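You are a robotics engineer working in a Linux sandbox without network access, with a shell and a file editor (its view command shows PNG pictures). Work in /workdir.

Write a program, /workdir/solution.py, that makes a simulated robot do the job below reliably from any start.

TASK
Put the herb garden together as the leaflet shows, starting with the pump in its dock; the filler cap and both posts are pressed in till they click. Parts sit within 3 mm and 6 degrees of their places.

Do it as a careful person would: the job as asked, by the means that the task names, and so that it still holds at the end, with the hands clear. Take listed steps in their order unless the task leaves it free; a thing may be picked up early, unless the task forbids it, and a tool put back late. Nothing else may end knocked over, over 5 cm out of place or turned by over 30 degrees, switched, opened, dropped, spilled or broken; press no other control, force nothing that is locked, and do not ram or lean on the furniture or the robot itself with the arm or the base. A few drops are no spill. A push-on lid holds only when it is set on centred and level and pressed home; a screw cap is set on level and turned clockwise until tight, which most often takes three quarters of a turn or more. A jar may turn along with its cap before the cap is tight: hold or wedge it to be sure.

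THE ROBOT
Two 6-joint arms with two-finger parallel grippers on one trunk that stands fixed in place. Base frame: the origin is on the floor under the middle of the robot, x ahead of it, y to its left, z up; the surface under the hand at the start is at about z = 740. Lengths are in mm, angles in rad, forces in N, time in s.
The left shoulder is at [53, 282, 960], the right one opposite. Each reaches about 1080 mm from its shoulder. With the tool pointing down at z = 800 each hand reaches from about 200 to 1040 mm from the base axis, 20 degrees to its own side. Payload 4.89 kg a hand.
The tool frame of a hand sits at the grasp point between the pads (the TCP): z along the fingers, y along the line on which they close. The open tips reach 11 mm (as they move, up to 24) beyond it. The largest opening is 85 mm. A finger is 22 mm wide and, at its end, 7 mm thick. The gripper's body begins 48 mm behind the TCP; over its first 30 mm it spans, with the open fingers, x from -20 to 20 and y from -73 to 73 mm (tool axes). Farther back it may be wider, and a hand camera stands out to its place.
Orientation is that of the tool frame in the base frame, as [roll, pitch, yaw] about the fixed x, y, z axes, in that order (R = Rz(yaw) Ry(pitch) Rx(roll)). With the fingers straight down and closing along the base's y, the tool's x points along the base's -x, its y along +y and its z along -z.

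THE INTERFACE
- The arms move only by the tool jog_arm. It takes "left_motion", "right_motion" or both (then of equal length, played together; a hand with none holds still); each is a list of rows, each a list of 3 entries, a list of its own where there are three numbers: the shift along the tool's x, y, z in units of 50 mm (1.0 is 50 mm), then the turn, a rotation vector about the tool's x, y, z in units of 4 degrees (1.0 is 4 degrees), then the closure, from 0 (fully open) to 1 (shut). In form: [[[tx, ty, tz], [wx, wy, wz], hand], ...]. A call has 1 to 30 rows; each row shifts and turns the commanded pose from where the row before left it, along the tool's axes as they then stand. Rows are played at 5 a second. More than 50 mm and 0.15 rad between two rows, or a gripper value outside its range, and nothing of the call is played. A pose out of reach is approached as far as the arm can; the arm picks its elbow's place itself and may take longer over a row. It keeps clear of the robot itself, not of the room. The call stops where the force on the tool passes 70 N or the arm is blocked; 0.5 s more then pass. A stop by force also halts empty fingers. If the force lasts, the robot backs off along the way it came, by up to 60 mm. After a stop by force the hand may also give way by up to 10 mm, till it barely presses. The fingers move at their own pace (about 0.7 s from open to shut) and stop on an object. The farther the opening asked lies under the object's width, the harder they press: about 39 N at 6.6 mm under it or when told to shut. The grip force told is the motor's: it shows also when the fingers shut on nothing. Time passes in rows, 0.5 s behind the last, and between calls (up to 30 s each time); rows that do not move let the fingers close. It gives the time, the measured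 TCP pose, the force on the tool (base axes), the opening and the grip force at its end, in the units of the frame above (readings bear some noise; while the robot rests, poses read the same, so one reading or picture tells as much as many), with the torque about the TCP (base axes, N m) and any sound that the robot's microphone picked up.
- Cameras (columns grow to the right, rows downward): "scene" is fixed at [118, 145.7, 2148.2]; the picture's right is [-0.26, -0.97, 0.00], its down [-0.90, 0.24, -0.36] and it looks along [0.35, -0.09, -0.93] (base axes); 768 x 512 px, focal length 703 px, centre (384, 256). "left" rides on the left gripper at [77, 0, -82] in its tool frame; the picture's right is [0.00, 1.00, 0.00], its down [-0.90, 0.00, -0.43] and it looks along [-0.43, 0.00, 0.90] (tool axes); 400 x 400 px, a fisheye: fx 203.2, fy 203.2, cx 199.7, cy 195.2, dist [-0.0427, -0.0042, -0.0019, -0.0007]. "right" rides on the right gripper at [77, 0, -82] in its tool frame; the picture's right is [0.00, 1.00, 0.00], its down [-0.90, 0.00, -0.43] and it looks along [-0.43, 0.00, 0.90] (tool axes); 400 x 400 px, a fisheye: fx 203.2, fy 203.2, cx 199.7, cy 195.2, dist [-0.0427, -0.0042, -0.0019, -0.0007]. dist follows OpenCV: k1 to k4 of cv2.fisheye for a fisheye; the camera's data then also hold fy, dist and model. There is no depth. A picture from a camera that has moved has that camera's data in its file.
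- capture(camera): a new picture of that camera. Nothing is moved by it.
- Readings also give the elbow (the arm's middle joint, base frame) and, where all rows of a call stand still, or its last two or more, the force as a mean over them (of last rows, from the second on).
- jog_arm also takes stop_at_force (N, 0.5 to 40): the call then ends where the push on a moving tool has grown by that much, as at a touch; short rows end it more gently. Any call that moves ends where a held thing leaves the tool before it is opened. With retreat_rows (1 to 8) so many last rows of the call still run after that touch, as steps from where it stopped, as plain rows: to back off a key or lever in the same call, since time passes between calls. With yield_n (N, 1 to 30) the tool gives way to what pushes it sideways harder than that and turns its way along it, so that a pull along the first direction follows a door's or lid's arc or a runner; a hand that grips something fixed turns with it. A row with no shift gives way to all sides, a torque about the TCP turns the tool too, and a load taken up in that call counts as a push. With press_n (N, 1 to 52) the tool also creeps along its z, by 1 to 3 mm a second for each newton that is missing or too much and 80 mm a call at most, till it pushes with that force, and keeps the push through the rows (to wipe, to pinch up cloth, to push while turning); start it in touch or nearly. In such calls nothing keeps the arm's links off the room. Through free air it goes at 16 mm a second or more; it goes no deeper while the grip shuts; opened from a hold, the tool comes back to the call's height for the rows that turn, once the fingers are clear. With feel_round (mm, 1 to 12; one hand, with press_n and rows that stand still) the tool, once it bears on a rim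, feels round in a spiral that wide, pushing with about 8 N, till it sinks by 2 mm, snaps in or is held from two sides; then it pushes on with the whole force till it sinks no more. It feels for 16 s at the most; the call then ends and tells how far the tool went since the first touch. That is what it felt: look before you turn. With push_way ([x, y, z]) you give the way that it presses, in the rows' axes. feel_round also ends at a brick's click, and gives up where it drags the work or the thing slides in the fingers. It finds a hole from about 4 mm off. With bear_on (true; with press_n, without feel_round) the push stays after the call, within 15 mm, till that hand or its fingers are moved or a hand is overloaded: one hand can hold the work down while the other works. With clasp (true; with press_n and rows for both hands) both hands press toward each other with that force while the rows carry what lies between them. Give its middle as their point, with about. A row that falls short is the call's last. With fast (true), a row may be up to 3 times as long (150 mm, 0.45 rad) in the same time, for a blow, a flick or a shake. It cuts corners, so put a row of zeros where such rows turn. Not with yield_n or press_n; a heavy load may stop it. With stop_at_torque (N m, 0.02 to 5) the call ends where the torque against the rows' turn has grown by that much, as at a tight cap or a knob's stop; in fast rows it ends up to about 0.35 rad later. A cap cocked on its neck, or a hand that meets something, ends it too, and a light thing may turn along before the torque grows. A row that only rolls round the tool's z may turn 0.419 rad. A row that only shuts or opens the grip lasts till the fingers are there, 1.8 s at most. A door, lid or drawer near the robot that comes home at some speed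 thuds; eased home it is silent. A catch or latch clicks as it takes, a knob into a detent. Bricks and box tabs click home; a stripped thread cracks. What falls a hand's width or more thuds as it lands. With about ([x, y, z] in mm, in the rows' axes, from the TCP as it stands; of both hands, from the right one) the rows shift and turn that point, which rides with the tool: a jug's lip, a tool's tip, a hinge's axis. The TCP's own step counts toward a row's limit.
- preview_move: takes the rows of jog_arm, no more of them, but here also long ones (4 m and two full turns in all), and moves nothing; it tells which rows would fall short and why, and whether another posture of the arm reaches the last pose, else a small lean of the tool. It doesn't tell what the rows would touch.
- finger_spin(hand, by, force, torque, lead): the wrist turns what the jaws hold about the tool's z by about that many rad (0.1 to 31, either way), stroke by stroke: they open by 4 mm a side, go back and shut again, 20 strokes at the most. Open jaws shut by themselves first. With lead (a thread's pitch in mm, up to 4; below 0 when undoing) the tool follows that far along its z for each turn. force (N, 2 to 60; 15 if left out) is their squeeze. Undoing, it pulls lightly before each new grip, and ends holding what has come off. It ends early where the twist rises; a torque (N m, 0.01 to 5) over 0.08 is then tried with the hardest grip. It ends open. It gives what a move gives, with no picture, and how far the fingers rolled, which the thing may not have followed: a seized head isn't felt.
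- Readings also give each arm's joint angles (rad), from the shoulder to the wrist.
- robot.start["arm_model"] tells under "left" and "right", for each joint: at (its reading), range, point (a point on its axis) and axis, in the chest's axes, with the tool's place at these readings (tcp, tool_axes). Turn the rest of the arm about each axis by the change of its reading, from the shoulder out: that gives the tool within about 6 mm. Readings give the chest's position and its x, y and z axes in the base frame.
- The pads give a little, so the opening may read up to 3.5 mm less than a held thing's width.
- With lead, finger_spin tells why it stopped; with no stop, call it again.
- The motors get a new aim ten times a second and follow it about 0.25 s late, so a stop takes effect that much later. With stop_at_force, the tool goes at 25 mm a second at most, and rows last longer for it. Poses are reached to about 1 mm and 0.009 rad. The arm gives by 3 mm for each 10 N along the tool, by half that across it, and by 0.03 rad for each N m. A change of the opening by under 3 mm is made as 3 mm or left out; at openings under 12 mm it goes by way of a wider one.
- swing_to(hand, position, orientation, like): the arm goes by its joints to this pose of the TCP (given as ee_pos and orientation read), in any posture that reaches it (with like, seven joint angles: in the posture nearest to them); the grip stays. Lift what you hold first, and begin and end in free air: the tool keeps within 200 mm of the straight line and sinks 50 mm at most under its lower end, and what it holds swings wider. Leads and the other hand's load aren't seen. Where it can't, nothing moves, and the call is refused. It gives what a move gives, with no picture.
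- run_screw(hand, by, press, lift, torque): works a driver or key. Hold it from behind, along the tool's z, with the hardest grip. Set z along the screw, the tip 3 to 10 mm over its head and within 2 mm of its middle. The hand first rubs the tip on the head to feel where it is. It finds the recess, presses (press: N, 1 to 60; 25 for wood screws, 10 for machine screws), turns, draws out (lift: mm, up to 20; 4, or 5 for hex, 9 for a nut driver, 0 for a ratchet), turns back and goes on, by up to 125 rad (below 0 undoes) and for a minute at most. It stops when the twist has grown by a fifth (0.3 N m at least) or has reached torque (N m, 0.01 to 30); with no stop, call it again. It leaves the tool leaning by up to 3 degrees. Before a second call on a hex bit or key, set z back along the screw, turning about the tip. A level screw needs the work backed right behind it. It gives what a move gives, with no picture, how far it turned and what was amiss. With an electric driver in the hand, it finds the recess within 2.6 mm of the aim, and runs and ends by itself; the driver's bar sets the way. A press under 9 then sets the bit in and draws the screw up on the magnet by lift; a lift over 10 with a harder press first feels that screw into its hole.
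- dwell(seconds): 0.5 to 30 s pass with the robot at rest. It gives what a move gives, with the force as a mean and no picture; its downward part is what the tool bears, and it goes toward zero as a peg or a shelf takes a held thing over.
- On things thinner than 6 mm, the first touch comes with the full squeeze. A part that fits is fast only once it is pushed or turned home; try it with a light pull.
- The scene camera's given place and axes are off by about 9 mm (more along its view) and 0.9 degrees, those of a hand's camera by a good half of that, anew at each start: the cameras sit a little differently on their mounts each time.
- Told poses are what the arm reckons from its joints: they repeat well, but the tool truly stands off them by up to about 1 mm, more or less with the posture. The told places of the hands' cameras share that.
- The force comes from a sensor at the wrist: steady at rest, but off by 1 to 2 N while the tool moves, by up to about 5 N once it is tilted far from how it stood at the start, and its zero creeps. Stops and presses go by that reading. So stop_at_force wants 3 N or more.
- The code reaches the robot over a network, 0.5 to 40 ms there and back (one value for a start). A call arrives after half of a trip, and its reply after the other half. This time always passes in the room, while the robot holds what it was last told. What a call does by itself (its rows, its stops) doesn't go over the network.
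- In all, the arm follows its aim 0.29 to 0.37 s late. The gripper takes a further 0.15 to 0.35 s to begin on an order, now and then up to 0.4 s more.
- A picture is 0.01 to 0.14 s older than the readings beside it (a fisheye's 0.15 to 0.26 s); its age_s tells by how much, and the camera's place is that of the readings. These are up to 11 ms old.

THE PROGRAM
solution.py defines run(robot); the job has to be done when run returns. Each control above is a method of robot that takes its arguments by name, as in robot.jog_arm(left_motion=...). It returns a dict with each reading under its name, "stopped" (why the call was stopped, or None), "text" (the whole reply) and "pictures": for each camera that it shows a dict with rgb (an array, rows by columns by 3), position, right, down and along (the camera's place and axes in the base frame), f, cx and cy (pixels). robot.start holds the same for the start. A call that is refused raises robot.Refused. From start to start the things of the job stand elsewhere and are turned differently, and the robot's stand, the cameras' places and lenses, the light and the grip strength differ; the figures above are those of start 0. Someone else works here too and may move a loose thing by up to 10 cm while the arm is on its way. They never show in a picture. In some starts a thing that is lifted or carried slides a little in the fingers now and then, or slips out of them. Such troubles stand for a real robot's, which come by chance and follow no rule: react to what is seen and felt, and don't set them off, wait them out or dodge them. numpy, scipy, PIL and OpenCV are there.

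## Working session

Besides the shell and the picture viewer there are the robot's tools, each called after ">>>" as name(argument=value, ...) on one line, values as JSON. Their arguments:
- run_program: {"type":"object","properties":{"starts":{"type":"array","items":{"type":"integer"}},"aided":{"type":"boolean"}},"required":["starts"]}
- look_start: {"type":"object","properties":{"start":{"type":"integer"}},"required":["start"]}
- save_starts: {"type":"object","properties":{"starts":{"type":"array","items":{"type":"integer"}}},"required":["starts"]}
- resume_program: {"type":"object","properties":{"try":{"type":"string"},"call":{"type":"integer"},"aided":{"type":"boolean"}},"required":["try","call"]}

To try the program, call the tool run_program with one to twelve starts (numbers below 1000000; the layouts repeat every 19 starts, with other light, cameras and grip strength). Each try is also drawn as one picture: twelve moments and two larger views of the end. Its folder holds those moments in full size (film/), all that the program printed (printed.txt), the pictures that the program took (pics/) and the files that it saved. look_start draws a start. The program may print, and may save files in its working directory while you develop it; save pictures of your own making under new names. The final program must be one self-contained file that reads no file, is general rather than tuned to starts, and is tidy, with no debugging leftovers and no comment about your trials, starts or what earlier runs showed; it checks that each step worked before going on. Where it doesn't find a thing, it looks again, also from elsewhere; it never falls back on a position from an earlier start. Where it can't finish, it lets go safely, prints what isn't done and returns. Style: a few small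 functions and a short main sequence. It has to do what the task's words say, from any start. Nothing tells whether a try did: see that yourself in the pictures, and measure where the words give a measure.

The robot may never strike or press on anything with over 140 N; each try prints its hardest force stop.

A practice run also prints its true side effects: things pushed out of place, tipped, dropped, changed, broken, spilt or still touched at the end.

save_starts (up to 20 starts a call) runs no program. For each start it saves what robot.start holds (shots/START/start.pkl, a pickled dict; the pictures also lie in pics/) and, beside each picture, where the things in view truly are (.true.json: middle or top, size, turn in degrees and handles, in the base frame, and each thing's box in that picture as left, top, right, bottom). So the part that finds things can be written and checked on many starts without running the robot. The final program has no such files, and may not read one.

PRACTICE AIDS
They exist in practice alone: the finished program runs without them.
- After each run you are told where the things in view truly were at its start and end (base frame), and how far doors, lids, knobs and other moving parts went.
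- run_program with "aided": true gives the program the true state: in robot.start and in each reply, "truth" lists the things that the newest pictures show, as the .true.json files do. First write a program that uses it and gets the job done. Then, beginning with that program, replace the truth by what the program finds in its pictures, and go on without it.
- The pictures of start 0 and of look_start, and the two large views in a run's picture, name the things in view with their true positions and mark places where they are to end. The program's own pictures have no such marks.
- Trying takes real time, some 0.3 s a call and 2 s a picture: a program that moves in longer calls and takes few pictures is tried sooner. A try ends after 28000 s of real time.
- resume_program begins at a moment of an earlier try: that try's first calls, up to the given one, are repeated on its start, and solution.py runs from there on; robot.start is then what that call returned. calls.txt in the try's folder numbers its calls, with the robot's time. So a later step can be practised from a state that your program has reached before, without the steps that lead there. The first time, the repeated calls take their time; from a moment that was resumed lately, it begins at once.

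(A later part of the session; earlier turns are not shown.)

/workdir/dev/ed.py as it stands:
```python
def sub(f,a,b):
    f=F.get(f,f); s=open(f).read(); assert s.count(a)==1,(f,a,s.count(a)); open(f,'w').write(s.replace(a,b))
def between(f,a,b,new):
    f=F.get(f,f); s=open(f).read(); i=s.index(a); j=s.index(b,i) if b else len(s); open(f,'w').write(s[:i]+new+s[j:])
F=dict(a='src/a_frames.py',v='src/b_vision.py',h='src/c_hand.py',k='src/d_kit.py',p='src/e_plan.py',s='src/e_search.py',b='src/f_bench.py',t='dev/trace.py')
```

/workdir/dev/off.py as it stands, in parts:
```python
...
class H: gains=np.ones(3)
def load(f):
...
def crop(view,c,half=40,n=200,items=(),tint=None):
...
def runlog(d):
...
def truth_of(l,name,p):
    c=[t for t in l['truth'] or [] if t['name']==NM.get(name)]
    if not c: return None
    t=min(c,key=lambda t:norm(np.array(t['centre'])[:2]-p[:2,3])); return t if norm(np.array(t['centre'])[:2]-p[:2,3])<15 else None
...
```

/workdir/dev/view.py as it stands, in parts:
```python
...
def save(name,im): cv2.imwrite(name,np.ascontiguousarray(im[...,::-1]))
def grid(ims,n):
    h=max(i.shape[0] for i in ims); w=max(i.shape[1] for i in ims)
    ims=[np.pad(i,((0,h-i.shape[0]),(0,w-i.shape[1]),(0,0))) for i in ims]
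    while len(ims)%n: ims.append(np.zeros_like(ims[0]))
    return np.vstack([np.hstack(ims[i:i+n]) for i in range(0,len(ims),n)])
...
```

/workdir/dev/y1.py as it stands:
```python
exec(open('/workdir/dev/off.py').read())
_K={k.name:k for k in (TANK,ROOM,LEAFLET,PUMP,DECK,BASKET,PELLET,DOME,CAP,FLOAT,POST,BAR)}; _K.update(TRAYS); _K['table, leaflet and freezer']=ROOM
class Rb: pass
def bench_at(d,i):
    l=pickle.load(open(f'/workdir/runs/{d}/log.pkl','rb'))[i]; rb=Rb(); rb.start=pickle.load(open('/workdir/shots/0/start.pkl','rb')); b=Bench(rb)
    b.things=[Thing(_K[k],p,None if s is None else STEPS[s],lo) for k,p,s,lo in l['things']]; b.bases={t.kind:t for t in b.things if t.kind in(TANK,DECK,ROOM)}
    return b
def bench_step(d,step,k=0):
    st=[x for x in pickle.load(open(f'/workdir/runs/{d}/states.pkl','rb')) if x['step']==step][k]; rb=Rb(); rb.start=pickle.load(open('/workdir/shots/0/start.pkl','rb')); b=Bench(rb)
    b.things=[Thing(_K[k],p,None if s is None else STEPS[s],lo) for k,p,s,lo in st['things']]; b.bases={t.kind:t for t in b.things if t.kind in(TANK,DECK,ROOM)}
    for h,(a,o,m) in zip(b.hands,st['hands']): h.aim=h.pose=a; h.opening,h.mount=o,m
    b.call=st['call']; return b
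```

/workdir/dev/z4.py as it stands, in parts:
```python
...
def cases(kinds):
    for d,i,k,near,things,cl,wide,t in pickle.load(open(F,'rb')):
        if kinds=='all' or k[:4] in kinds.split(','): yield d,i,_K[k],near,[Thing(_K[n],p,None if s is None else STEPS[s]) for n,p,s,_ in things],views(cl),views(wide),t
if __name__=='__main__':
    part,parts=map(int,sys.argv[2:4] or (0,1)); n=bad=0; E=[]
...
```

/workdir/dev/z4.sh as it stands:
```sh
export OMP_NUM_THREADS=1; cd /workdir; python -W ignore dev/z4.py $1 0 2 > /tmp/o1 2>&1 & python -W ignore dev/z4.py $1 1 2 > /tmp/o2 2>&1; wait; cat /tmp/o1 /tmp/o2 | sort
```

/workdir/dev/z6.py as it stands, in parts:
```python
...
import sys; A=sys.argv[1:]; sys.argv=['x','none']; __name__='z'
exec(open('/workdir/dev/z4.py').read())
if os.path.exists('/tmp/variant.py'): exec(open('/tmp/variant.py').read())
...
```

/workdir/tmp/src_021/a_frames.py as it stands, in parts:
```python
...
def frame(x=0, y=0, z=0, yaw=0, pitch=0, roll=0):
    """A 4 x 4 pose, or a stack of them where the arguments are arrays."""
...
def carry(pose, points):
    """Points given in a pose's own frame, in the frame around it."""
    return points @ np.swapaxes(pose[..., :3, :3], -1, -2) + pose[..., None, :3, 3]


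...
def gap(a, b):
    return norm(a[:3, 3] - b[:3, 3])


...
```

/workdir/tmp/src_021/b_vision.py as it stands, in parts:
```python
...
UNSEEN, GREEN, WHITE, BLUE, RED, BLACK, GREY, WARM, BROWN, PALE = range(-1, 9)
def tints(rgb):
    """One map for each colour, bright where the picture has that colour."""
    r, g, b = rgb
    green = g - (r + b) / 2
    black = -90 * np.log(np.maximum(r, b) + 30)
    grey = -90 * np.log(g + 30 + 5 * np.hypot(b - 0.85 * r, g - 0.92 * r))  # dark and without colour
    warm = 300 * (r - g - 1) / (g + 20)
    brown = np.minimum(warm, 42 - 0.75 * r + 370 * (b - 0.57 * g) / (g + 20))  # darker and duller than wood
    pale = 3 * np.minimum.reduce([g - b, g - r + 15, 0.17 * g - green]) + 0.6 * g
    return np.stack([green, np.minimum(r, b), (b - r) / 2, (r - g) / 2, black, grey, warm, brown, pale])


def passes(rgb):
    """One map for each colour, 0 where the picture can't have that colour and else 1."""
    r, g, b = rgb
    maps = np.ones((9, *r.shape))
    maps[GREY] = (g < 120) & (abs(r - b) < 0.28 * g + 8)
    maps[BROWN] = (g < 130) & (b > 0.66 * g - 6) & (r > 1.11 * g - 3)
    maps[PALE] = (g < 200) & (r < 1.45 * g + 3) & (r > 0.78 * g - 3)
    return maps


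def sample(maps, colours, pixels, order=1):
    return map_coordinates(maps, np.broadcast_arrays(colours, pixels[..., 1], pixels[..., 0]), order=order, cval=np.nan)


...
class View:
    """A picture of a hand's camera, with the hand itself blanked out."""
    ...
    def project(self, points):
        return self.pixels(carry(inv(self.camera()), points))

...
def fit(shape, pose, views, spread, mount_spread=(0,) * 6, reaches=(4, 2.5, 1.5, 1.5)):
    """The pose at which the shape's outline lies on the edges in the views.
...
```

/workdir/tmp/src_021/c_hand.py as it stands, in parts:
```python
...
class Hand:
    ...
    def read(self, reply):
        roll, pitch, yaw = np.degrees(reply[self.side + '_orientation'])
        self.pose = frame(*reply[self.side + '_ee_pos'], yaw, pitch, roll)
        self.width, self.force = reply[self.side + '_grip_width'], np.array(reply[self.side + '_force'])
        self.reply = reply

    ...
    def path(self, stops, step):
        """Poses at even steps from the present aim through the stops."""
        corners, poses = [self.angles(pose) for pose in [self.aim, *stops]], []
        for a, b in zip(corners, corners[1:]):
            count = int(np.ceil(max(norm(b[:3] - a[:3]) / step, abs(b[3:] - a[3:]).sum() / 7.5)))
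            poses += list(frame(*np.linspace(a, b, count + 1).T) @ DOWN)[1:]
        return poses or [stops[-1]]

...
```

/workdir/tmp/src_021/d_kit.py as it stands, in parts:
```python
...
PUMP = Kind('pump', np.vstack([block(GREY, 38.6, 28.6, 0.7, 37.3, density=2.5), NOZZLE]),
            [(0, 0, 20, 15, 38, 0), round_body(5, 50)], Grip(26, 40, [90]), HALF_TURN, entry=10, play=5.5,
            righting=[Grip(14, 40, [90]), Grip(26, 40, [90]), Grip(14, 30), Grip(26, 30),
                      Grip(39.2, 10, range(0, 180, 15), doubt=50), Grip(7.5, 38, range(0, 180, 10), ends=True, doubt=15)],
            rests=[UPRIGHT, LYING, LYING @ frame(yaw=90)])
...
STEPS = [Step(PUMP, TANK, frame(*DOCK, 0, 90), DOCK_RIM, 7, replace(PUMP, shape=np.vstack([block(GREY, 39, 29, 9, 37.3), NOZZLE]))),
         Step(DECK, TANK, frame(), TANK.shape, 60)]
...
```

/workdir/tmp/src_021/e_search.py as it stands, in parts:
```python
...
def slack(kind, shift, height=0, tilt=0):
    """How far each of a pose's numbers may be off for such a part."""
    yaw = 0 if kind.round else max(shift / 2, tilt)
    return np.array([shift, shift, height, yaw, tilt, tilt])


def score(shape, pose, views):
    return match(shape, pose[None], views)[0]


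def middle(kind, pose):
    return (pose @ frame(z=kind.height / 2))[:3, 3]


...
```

View /tmp/a.png

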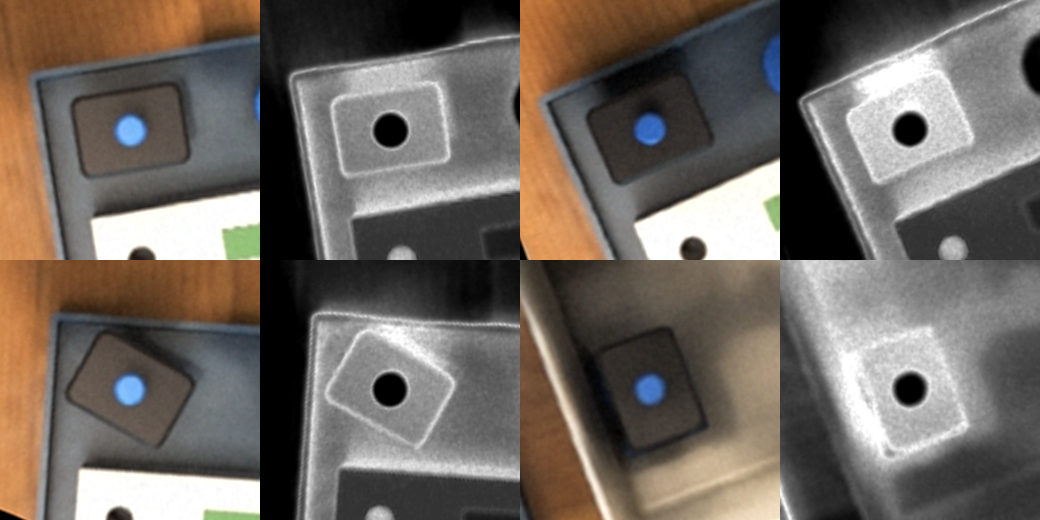

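```bash
cd /workdir; export OMP_NUM_THREADS=1; cat > dev/w1.py <<'Q'
# w1.py : caches the 'locate' views of loose pumps with the truth
exec(open('/workdir/dev/y1.py').read())
C=[]
for d in sorted(os.listdir('/workdir/runs')):
    if int(d[:3])<12 or not os.path.exists(f'/workdir/runs/{d}/log.pkl'): continue
    try: L=runlog(d)
    except Exception: continue
    n=Counter()
    for i,l in enumerate(L):
        if 'confirm' in l and l['confirm'][0]=='pump' and l['confirm'][1]:
            t=truth_of(l,'pump',l['confirm'][3]); m='loose' if 'take' in l['name'] else 'seated'
            if not t or t['tilt']>2: continue
            m+='' if m=='seated' else 'T' if t['centre'][2]>767 and t['centre'][1]>250 else 'W'; n[m]+=1
            if n[m]<3: C.append((d,i,m,(l['pic'],l['pose'],l['width'],l['view'].hand.mount,l['view'].hand.gains),t))
pickle.dump(C,open('/workdir/dev/pumps.pkl','wb')); print(Counter(c[2] for c in C))
Q
python -W ignore dev/w1.py; cat > /tmp/q.py <<'Q'
exec(open('/workdir/dev/y1.py').read())
def views(ls):
    out=[]; h=H()
    for pic,pose,w,m,g in ls: h.pose,h.width,h.mount,h.gains=pose,w,m,g; out.append(View(h,pic))
    return out
for d,i,m,l,t in pickle.load(open('/workdir/dev/pumps.pkl','rb')):
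    if m!='looseT': continue
    v,=views([l]); p=frame(*t['centre'][:2],t['centre'][2]-25,t['yaw']); p=fit(PUMP.shape,p,[v],slack(PUMP,1))
    col=lambda P:np.nanmedian(sample(v.rgb,np.arange(3)[:,None],v.project(carry(p,np.array(P)))),1)
    a=col([[x,y,38] for x in(-15,-10,10,15) for y in(-10,0,10)]); b=col([[x,y,38] for x in(-25,25) for y in(-10,0,10)]+[[x,y,38] for x in(-10,0,10) for y in(-20,20)])
    print(d,i,f'{score(PUMP.shape,p,[v]):.2f} pump g{a[1]:.0f} {a[0]/a[1]:.2f} {a[2]/a[1]:.2f} tray g{b[1]:.0f} {b[0]/b[1]:.2f} {b[2]/b[1]:.2f}')
Q
python -W ignore /tmp/q.py
```

```text
Counter({'looseT': 60, 'seated': 46, 'looseW': 39})
012_start0 16 0.40 pump g59 1.07 0.97 tray g75 0.91 1.06
012_start9 15 0.94 pump g67 1.04 1.00 tray g83 0.91 1.07
013_start0 16 0.83 pump g72 1.08 0.96 tray g78 0.93 1.03
013_start2 15 0.96 pump g73 1.10 0.93 tray g86 0.96 1.05
013_start3 16 0.81 pump g76 1.14 0.93 tray g88 0.98 1.03
013_start5 15 0.96 pump g76 1.11 0.94 tray g88 0.95 1.04
014_start0 16 0.93 pump g71 1.08 0.96 tray g81 0.94 1.03
014_start0 27 0.91 pump g60 1.09 0.98 tray g64 0.97 1.05
014_start12 15 0.85 pump g61 1.12 0.92 tray g68 0.99 1.03
014_start2 15 0.94 pump g73 1.11 0.92 tray g88 0.95 1.02
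014_start5 15 0.97 pump g76 1.11 0.94 tray g88 0.93 1.03
014_start7 28 0.79 pump g25 1.12 0.94 tray g38 0.94 1.08
014_start9 15 0.93 pump g73 1.04 0.96 tray g79 0.87 1.08
015_start1 18 0.93 pump g70 1.10 0.93 tray g83 0.98 1.01
015_start12 21 0.86 pump g62 1.14 0.95 tray g72 0.99 1.03
015_start2 18 0.97 pump g77 1.11 0.93 tray g91 0.95 1.03
015_start5 18 0.97 pump g75 1.11 0.95 tray g84 0.93 1.07
015_start6 18 0.90 pump g59 1.06 0.97 tray g65 0.96 1.09
015_start7 19 0.75 pump g33 1.11 0.94 tray g32 0.95 1.15
016_start38 16 0.81 pump g57 1.09 0.94 tray g68 0.96 1.03
016_start38 27 0.88 pump g24 1.03 1.00 tray g28 0.82 1.11
016_start41 19 0.78 pump g53 1.07 0.99 tray g57 0.94 1.09
016_start41 30 0.97 pump g49 1.06 1.00 tray g101 0.75 0.77
016_start42 18 0.81 pump g70 1.13 0.91 tray g82 0.97 0.99
016_start46 18 0.99 pump g63 1.10 0.93 tray g76 0.95 1.06
016_start48 18 0.90 pump g67 1.11 0.97 tray g77 0.95 1.04
016_start48 28 0.85 pump g43 1.05 1.02 tray g38 0.90 1.22
016_start53 37 0.70 pump g73 1.15 0.88 tray g88 0.98 0.95
016_start53 48 0.98 pump g38 1.09 0.96 tray g53 1.05 1.10
018_start190 25 0.85 pump g72 1.11 0.92 tray g83 0.95 1.01
018_start193 19 0.90 pump g63 1.10 0.95 tray g71 0.95 1.05
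018_start198 15 0.91 pump g57 1.04 0.98 tray g66 0.91 1.08
018_start200 15 0.99 pump g81 1.10 0.92 tray g101 0.94 1.02
018_start203 16 0.97 pump g62 1.08 0.93 tray g77 0.91 1.06
018_start205 19 0.82 pump g67 1.06 0.96 tray g73 0.94 1.07
018_start207 16 0.85 pump g63 1.10 0.94 tray g75 0.95 1.03
018_start208 19 0.91 pump g59 1.08 1.01 tray g63 0.94 1.10
019_start57 19 0.85 pump g60 1.07 0.98 tray g69 0.89 1.07
019_start57 30 0.98 pump g20 1.01 1.02 tray g66 0.89 1.06
019_start58 15 0.95 pump g76 1.10 0.91 tray g83 0.96 1.04
019_start59 15 0.94 pump g63 1.09 0.96 tray g68 0.92 1.08
019_start60 16 0.79 pump g63 1.05 0.98 tray g64 0.94 1.10
019_start60 86 0.97 pump g63 1.04 1.00 tray g147 0.72 0.69
019_start61 19 0.82 pump g73 1.09 0.94 tray g76 0.99 0.99
019_start61 29 0.81 pump g30 1.12 0.97 tray g40 0.94 1.07
019_start62 15 0.90 pump g64 1.09 0.98 tray g70 0.95 1.03
020_start63 15 0.93 pump g75 1.08 0.96 tray g86 0.91 1.07
020_start64 19 0.43 pump g34 1.01 1.10 tray g26 0.84 1.19
020_start65 15 0.84 pump g70 1.13 0.92 tray g82 1.00 1.00
020_start66 21 0.90 pump g64 1.05 1.00 tray g72 0.92 1.09
020_start67 15 0.97 pump g65 1.07 0.97 tray g74 0.95 1.05
021_start306 18 0.92 pump g64 1.06 0.95 tray g70 0.91 1.03
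021_start309 18 0.98 pump g72 1.07 0.94 tray g85 0.93 1.04
021_start310 15 0.99 pump g88 1.10 0.93 tray g108 0.93 1.06
021_start312 15 0.96 pump g65 1.12 0.92 tray g83 0.96 1.01
021_start315 19 0.85 pump g76 1.11 0.90 tray g92 0.97 1.00
021_start317 16 0.39 pump g84 1.18 0.88 tray g104 1.02 0.95
021_start317 27 0.75 pump g45 1.15 0.92 tray g70 1.08 0.99
021_start320 19 0.87 pump g77 1.11 0.91 tray g91 0.98 1.00
021_start321 22 0.81 pump g60 1.02 1.00 tray g63 0.90 1.09
```

```bash
cd /workdir; export OMP_NUM_THREADS=1; cat > dev/w2.py <<'Q'
# w2.py : pump scores at the truth in cached views, for variants of the tint
exec(open('/workdir/dev/y1.py').read())
def views(ls):
    out=[]; h=H()
    for pic,pose,w,m,g in ls: h.pose,h.width,h.mount,h.gains=pose,w,m,g; out.append(View(h,pic))
    return out
t0,p0=tints,passes
def variant(f,gate):
    def t(rgb):
        m=t0(rgb); m[GREY]=f(*rgb); return m
    def p(rgb):
        m=p0(rgb); m[GREY]=gate(*rgb); return m
    return t,p
G0=lambda r,g,b:(g<120)&(abs(r-b)<0.28*g+8)
G1=lambda r,g,b:(g<120)&(abs(r-b-0.1*g)<0.28*g+8)
mk=lambda kb,kg,w:(lambda r,g,b:-90*np.log(g+30+w*np.hypot(b-kb*r,g-kg*r)))
VAR={'old':(mk(.85,.92,5),G0),'oldG1':(mk(.85,.92,5),G1),'.80':(mk(.80,.89,5),G1),'.76':(mk(.76,.87,5),G1),'.72':(mk(.72,.85,5),G1),'.76w3':(mk(.76,.87,3),G1),'.80w3':(mk(.8,.89,3),G1),'w0':(mk(.8,.89,0),G1)}
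if os.path.exists('/tmp/variant.py'): exec(open('/tmp/variant.py').read())
C=[(m,[l],t) for d,i,m,l,t in pickle.load(open('/workdir/dev/pumps.pkl','rb'))]
C+=[('survey',ls,t) for d,side,ls,T in pickle.load(open('/workdir/dev/surveys.pkl','rb')) for t in T if t['name']=='water pump' and side=='left']
for n,(f,gate) in VAR.items():
    tints,passes=variant(f,gate); R={}
    for m,ls,t in C:
        vs=views(ls); sh=STEPS[0].looks.shape if m=='seated' else PUMP.shape; p=frame(*t['centre'][:2],t['centre'][2]-25,t['yaw']); q=fit(sh,p@frame(1,-1,0,1),vs,slack(PUMP,2))
        R.setdefault(m,[]).append((score(sh,q,vs),max(score(sh,q@frame(yaw=a),vs) for a in(30,60,90,120,150)),gap(p,q)))
    print(f'{n:7}',*[f"| {m} {np.percentile(np.array(x)[:,0],[0,5,20,50])} margin {min(a-b for a,b,_ in x):.2f} e{np.percentile(np.array(x)[:,2],95):.1f}" for m,x in R.items()],flush=True)
Q
time python -W ignore dev/w2.py
```

```text
old     | looseT [0.39 0.65 0.8  0.89] margin -0.17 e1.7 | seated [0.56 0.62 0.69 0.75] margin -0.15 e1.5 | looseW [0.5  0.97 0.99 1.  ] margin 0.05 e1.4 | survey [0.53 0.55 0.58 0.73] margin 0.01 e1.5
oldG1   | looseT [0.39 0.65 0.8  0.89] margin -0.17 e1.7 | seated [0.56 0.62 0.69 0.75] margin -0.15 e1.5 | looseW [0.5  0.99 1.   1.  ] margin 0.05 e1.4 | survey [0.53 0.55 0.58 0.73] margin 0.01 e1.5
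.80     | looseT [0.41 0.74 0.79 0.88] margin -0.18 e1.5 | seated [0.59 0.61 0.68 0.75] margin -0.15 e1.6 | looseW [0.5  0.98 0.99 1.  ] margin 0.06 e1.3 | survey [0.49 0.52 0.55 0.7 ] margin -0.01 e1.5
.76     | looseT [0.4  0.7  0.77 0.88] margin -0.19 e1.7 | seated [0.59 0.6  0.68 0.73] margin -0.14 e1.5 | looseW [0.5  0.95 0.98 0.99] margin 0.06 e1.3 | survey [0.48 0.5  0.53 0.67] margin -0.01 e1.5
.72     | looseT [0.4  0.66 0.76 0.87] margin -0.21 e1.6 | seated [0.6  0.61 0.67 0.72] margin -0.16 e1.5 | looseW [0.51 0.88 0.92 0.97] margin 0.07 e1.3 | survey [0.47 0.48 0.52 0.65] margin -0.01 e1.5
.76w3   | looseT [0.38 0.6  0.74 0.83] margin -0.22 e1.6 | seated [0.58 0.62 0.67 0.72] margin -0.14 e1.6 | looseW [0.51 0.92 0.97 0.99] margin 0.06 e1.3 | survey [0.46 0.49 0.51 0.64] margin -0.00 e1.5
.80w3   | looseT [0.4  0.64 0.74 0.84] margin -0.20 e1.6 | seated [0.57 0.62 0.67 0.73] margin -0.15 e1.5 | looseW [0.51 0.97 0.99 0.99] margin 0.07 e1.4 | survey [0.47 0.51 0.52 0.66] margin -0.00 e1.5
w0      | looseT [0.17 0.34 0.45 0.55] margin -0.33 e1.6 | seated [0.41 0.61 0.67 0.71] margin -0.26 e1.4 | looseW [0.53 0.73 0.81 0.89] margin 0.05 e1.2 | survey [0.35 0.38 0.43 0.51] margin -0.04 e1.4
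real	1m7.013s
user	1m4.287s
sys	0m1.964s
```

```bash
cd /workdir; export OMP_NUM_THREADS=1; cat > /tmp/variant.py <<'Q'
mk2=lambda c,w,k:(lambda r,g,b:-k*np.log(g+30)-w*abs((r-b)/(g+10)-c))
mk3=lambda c,w,k:(lambda r,g,b:-k*np.log(g+30)-w*np.hypot((r-b)/(g+10)-c,2*(r+b-2.04*g)/(g+10)))
VAR={'.80w8':(mk(.80,.89,8),G1),'.80w14':(mk(.80,.89,14),G1),'.83w10':(mk(.83,.905,10),G1),'a.2,120':(mk2(.2,120,90),G1),'a.25,120':(mk2(.25,120,90),G1),'a.25,200':(mk2(.25,200,90),G1),'a.25,150,60':(mk2(.25,150,60),G1),'b.25,150':(mk3(.25,150,90),G1),'b.2,200':(mk3(.2,200,90),G1)}
Q
time python -W ignore dev/w2.py
```

```text
.80w8   | looseT [0.43 0.77 0.82 0.92] margin -0.17 e1.7 | seated [0.58 0.62 0.68 0.76] margin -0.12 e1.6 | looseW [0.47 0.98 1.   1.  ] margin 0.07 e1.4 | survey [0.51 0.54 0.57 0.73] margin -0.02 e1.5
.80w14  | looseT [0.44 0.78 0.86 0.96] margin -0.15 e1.5 | seated [0.57 0.6  0.66 0.79] margin -0.10 e1.6 | looseW [0.42 0.97 1.   1.  ] margin 0.04 e1.4 | survey [0.53 0.54 0.59 0.75] margin -0.03 e1.5
.83w10  | looseT [0.45 0.61 0.85 0.95] margin -0.15 e1.7 | seated [0.6  0.63 0.68 0.78] margin -0.11 e1.6 | looseW [0.47 0.98 1.   1.  ] margin 0.06 e1.4 | survey [0.54 0.55 0.6  0.76] margin -0.01 e1.5
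a.2,120 | looseT [0.4  0.62 0.74 0.82] margin -0.20 e1.6 | seated [0.59 0.64 0.68 0.76] margin -0.12 e1.5 | looseW [0.51 0.96 0.98 0.99] margin 0.06 e1.3 | survey [0.48 0.51 0.53 0.67] margin 0.01 e1.5
a.25,120 | looseT [0.4  0.62 0.76 0.82] margin -0.20 e1.6 | seated [0.59 0.63 0.67 0.75] margin -0.13 e1.5 | looseW [0.51 0.91 0.95 0.98] margin 0.06 e1.3 | survey [0.48 0.5  0.53 0.67] margin 0.01 e1.5
a.25,200 | looseT [0.47 0.8  0.84 0.9 ] margin -0.15 e1.7 | seated [0.6  0.65 0.7  0.8 ] margin -0.09 e1.5 | looseW [0.49 0.96 0.97 0.98] margin 0.06 e1.3 | survey [0.52 0.54 0.59 0.74] margin -0.00 e1.5
a.25,150,60 | looseT [0.49 0.78 0.84 0.89] margin -0.14 e1.6 | seated [0.6  0.65 0.7  0.79] margin -0.07 e1.4 | looseW [0.47 0.91 0.95 0.98] margin 0.06 e1.5 | survey [0.51 0.53 0.58 0.71] margin 0.01 e1.5
b.25,150 | looseT [0.43 0.73 0.8  0.86] margin -0.19 e1.6 | seated [0.64 0.67 0.7  0.8 ] margin -0.06 e1.5 | looseW [0.52 0.94 0.96 0.98] margin 0.08 e1.4 | survey [0.51 0.52 0.54 0.69] margin 0.01 e1.6
b.2,200 | looseT [0.48 0.81 0.85 0.9 ] margin -0.16 e1.7 | seated [0.67 0.71 0.74 0.83] margin -0.03 e1.5 | looseW [0.53 0.99 0.99 1.  ] margin 0.09 e1.5 | survey [0.53 0.55 0.6  0.75] margin 0.02 e1.5
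real	1m14.858s
user	1m12.054s
sys	0m2.042s
```

```bash
cd /workdir; export OMP_NUM_THREADS=1; cat > /tmp/variant.py <<'Q'
mk3=lambda c,w,k,o=10,m=2:(lambda r,g,b:-k*np.log(g+30)-w*np.hypot((r-b)/(g+o)-c,m*(r+b-2.04*g)/(g+o)))
VAR={'.2,200,90':(mk3(.2,200,90),G1),'.2,300,90':(mk3(.2,300,90),G1),'.2,300,60':(mk3(.2,300,60),G1),'.2,200,50':(mk3(.2,200,50),G1),'.24,300,90':(mk3(.24,300,90),G1),'.2,300,90,3':(mk3(.2,300,90,1),G1),'.2,300,90,m1':(mk3(.2,300,90,10,1),G1),'.2,300,90,m3':(mk3(.2,300,90,10,3),G1),'.22,450,90':(mk3(.22,450,90),G1)}
Q
time python -W ignore dev/w2.py; cat > /tmp/q.py <<'Q'
s=open('/workdir/dev/w2.py').read(); exec(s[:s.index('for n,(f,gate)')])
tints,passes=variant(*VAR['.2,300,90']); R=[]
for m,ls,t in C:
    vs=views(ls); sh=STEPS[0].looks.shape if m=='seated' else PUMP.shape; p=frame(*t['centre'][:2],t['centre'][2]-25,t['yaw']); q=fit(sh,p@frame(1,-1,0,1),vs,slack(PUMP,2))
    R.append((score(sh,q,vs),m,vs,q,sh))
ims=[]
for grp,n in (('loose',6),('survey',6)):
  for s,m,vs,q,sh in sorted([r for r in R if r[1].startswith(grp)],key=lambda r:r[0])[:n]:
    v=vs[0]; c=middle(PUMP,q); im=crop(v,c,50,200,[(sh,q)]); cv2.putText(im,f'{m} {s:.2f}',(5,15),0,.5,(255,255,0),1); ims+=[im,crop(v,c,50,200,tint=(GREY,1,650))]
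save('/tmp/a.png',grid(ims,6))
Q
python -W ignore /tmp/q.py
```

```text
.2,200,90 | looseT [0.48 0.81 0.85 0.9 ] margin -0.16 e1.7 | seated [0.67 0.71 0.74 0.83] margin -0.03 e1.5 | looseW [0.53 0.99 0.99 1.  ] margin 0.09 e1.5 | survey [0.53 0.55 0.6  0.75] margin 0.02 e1.5
.2,300,90 | looseT [0.55 0.86 0.93 0.96] margin -0.12 e1.7 | seated [0.68 0.76 0.79 0.85] margin -0.04 e1.5 | looseW [0.54 0.98 0.99 1.  ] margin 0.07 e1.6 | survey [0.56 0.61 0.64 0.81] margin 0.03 e1.6
.2,300,60 | looseT [0.61 0.86 0.94 0.98] margin -0.06 e1.7 | seated [0.66 0.75 0.79 0.85] margin -0.05 e1.5 | looseW [0.53 0.97 0.99 1.  ] margin 0.03 e1.5 | survey [0.55 0.59 0.65 0.81] margin 0.00 e1.6
.2,200,50 | looseT [0.56 0.82 0.91 0.94] margin -0.10 e1.7 | seated [0.66 0.74 0.77 0.83] margin -0.03 e1.5 | looseW [0.53 0.97 0.99 1.  ] margin 0.06 e1.6 | survey [0.55 0.57 0.64 0.77] margin 0.03 e1.6
.24,300,90 | looseT [0.55 0.88 0.94 0.96] margin -0.11 e1.7 | seated [0.66 0.73 0.77 0.86] margin -0.07 e1.5 | looseW [0.53 0.95 0.99 1.  ] margin 0.08 e1.5 | survey [0.57 0.59 0.64 0.79] margin 0.02 e1.6
.2,300,90,3 | looseT [0.65 0.83 0.93 0.97] margin 0.01 e1.7 | seated [0.69 0.78 0.82 0.88] margin 0.01 e1.5 | looseW [0.55 0.98 0.99 1.  ] margin 0.01 e1.4 | survey [0.56 0.58 0.68 0.81] margin -0.02 e1.6
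.2,300,90,m1 | looseT [0.53 0.87 0.93 0.96] margin -0.13 e1.6 | seated [0.63 0.69 0.76 0.86] margin -0.02 e1.5 | looseW [0.49 0.98 0.99 1.  ] margin 0.08 e1.5 | survey [0.56 0.6  0.65 0.81] margin 0.02 e1.6
.2,300,90,m3 | looseT [0.55 0.77 0.91 0.96] margin -0.12 e1.7 | seated [0.7  0.75 0.8  0.85] margin -0.01 e1.5 | looseW [0.56 0.98 0.99 1.  ] margin 0.02 e1.5 | survey [0.55 0.58 0.63 0.78] margin 0.02 e1.7
.22,450,90 | looseT [0.62 0.91 0.96 0.99] margin -0.05 e1.7 | seated [0.66 0.73 0.78 0.87] margin -0.09 e1.5 | looseW [0.52 0.97 0.99 1.  ] margin 0.03 e1.6 | survey [0.56 0.59 0.67 0.84] margin -0.02 e1.6
real	1m19.162s
user	1m16.588s
sys	0m1.836s
bash:  9769 Killed                     python -W ignore /tmp/q.py
```

View /tmp/a.png

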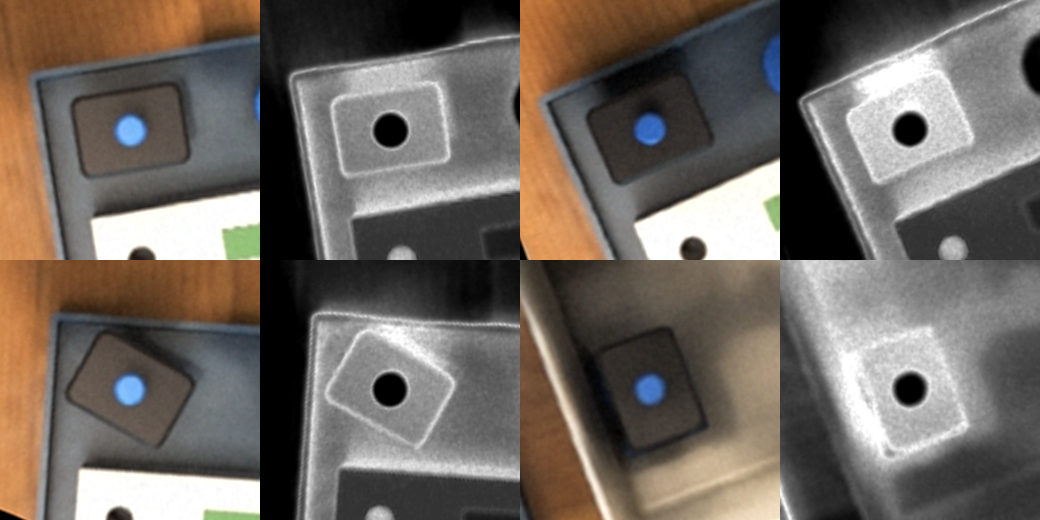

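```bash
cd /workdir; export OMP_NUM_THREADS=1; rm /tmp/variant.py; python -W ignore dev/z4.py make; bash dev/z4.sh pump; python - <<'Q'
exec(open('dev/ed.py').read())
sub('v',"grey = -90 * np.log(g + 30 + 5 * np.hypot(b - 0.85 * r, g - 0.92 * r))  # dark and without colour","grey = -90 * np.log(g + 30) - 300 * np.hypot(r - b - 0.2 * g, 2 * (r + b - 2.04 * g)) / (g + 3)  # dark, with little colour")
sub('v',"(abs(r - b) < 0.28 * g + 8)","(abs(r - b - 0.1 * g) < 0.28 * g + 8)")
Q
bash dev/z4.sh pump
```

```text
Counter({'pump': 77, 'pellet': 47, 'dome': 26, 'basket': 19, 'float stick': 15, 'light bar': 11, 'deck': 8, 'filler cap': 4})
Still running in the background as job /tmp/bash_jobs.1000/835dbb013e36 (pid 9789).
```

```bash
cat /tmp/bash_jobs.1000/835dbb013e36/stdout; cd /workdir; python dev/dr.py 020_start66 2>/dev/null | tail -30 | cut -c1-250
```

```text
Counter({'pump': 77, 'pellet': 47, 'dome': 26, 'basket': 19, 'float stick': 15, 'light bar': 11, 'deck': 8, 'filler cap': 4})
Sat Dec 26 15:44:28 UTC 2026
015_start1 27 pump [870.0, -141.0, 774.0] 68 -> 0.74 err 4 tilt 90
015_start1 45 pump [870.0, -141.0, 774.0] 68 -> 0.76 err 4 tilt 90
017_start1 12 pump [867.0, -140.0, 774.0] 70 -> 0.74 err 3 tilt 90
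017_start1 33 pump [861.0, -141.0, 767.0] 90 -> 0.76 err 4 tilt 90
018_start200 24 pump [708.0, -14.0, 760.0] 90 -> 0.86 err 5 tilt 90
019_start57 40 pump [712.0, -3.0, 772.0] 0 -> 0.62 err 5 tilt 0
bad 2 of 38 [1.78 0.21 0.87]
bad 4 of 39 [1.68 2.11 0.87]
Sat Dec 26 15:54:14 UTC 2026
015_start1 27 pump [870.0, -141.0, 774.0] 68 -> 0.71 err 4 tilt 90
015_start1 36 pump [870.0, -141.0, 774.0] 68 -> 0.72 err 3 tilt 90
017_start1 12 pump [867.0, -140.0, 774.0] 70 -> 0.76 err 4 tilt 90
017_start1 138 pump [863.0, -139.0, 771.0] 90 -> 0.66 err 4 tilt 103
017_start1 3 pump [870.0, -141.0, 774.0] 68 -> 0.67 err 4 tilt 90
bad 2 of 39 [1.59 1.26 0.89]
bad 3 of 38 [1.58 1.42 0.89]
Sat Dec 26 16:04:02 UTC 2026
== 020_start66
1 deck: l0w12 
   DROP hh F0(deck 750,207,760 0° m1.00 e0/0°) l10w12 OK
3 basket: r0w38 
   DROP hh F1(bask 767,-175,836 0° m0.85 e1/0°) r0w38 OK
5 basket: r0w38 
   DROP hh F2(bask 885,-291,768 0° m1.00 e1/0°) r0w38 OK
7 pellet: r10w27 
   DROP hh F3(pell 702,-216,764 167° m0.66 e19/84°) FREE True !no hand could bring the pellet to its seat; hh F4(pell 704,-216,764 162° m0.64 e17/84°) r10w27 OK
9 pellet: r120w27 hh F5(pell 632,-161,751 85° m0.98 e3/84°) r60w27 hh F6(pell 647,-135,767 0° m1.05 e1/0°) r10w27 
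   DROP hh F7(pell 665,-108,751 87° m0.95 e3/84°) r50w27 hh F8(pell 646,-135,767 0° m1.05 e1/0°) r10w27 OK
11 dome: r10w45 
   DROP hh F9(dome 818,-40,835 0° m0.97 e3/13°) r0w45 !dome does not go home; hhhh F10(dome 822,-28,835 18° m0.89 e2/19°) r20w45 OK
13 dome: r20w45 
   DROP hh F11(dome 847,-370,765 90° m0.95 e1/90°) r50w45 OK
14 filler: l20w18 
   DROP hh F12(fill 752,-119,824 0° m0.73 e1/0°) r0w18 OK
15 float: l0w14 
   DROP hhhhhhhh F13(floa 781,31,826 99° m0.71 e5/85°) FREE True !no hand could bring the float stick to its seat; hh F14(floa 783,31,822 86° m0.81 e2/85°) FREE True !no hand could bring the float stick to its seat; hh F15(floa 779,30,822 85° m0.86 e
16 post: !post is not where it was; hh F18(post 812,389,824 0° m0.61) l30w16 OK
17 post: l0w16 
   DROP hh F19(post 923,168,760 91° m0.86) l60w16 OK
18 light: l30w40 
   DROP hhhhhhh F20(ligh 793,158,770 90° m0.51 e2/93°) FREE False !no hand could bring the light bar to its seat; hhhhhh F21(ligh 793,158,771 90° m0.47 e2/93°) FREE False !no hand could bring the light bar to its seat; hhhhhh F22(ligh 793,158,769 90°
```

```bash
cd /workdir; export OMP_NUM_THREADS=1; cat > /tmp/q.py <<'Q'
s=open('/workdir/dev/z4.py').read(); sys_argv=None
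import sys; sys.argv=['x','no']; exec(s[:s.index("if __name__")])
ims=[]; seen=set()
for d,i,kind,near,o,vs,wide,t in cases('ligh'):
    print(d,i,t['centre'],t['tilt'],t['yaw'])
    if (d,t['tilt']) in seen: continue
    seen.add((d,t['tilt'])); ims+=[crop(v,t['centre'],190,330) for v in vs]
save('/tmp/a.png',grid(ims,3))
Q
python -W ignore /tmp/q.py
```

```text
016_start41 221 [681.0, 419.0, 752.0] 0 1.0
016_start41 256 [783.0, 280.0, 760.0] 0 9.0
016_start46 359 [810.0, 356.0, 752.0] 0 6.0
016_start46 370 [830.0, 248.0, 757.0] 3 -29.0
020_start65 276 [910.0, 218.0, 758.0] 177 -39.0
020_start66 303 [792.0, 157.0, 769.0] 93 -1.0
020_start66 312 [792.0, 157.0, 769.0] 93 -1.0
020_start66 327 [792.0, 157.0, 769.0] 93 -1.0
021_start310 128 [856.0, 401.0, 764.0] 90 -2.0
021_start310 134 [856.0, 401.0, 764.0] 90 -2.0
021_start310 146 [856.0, 401.0, 764.0] 90 -2.0
```

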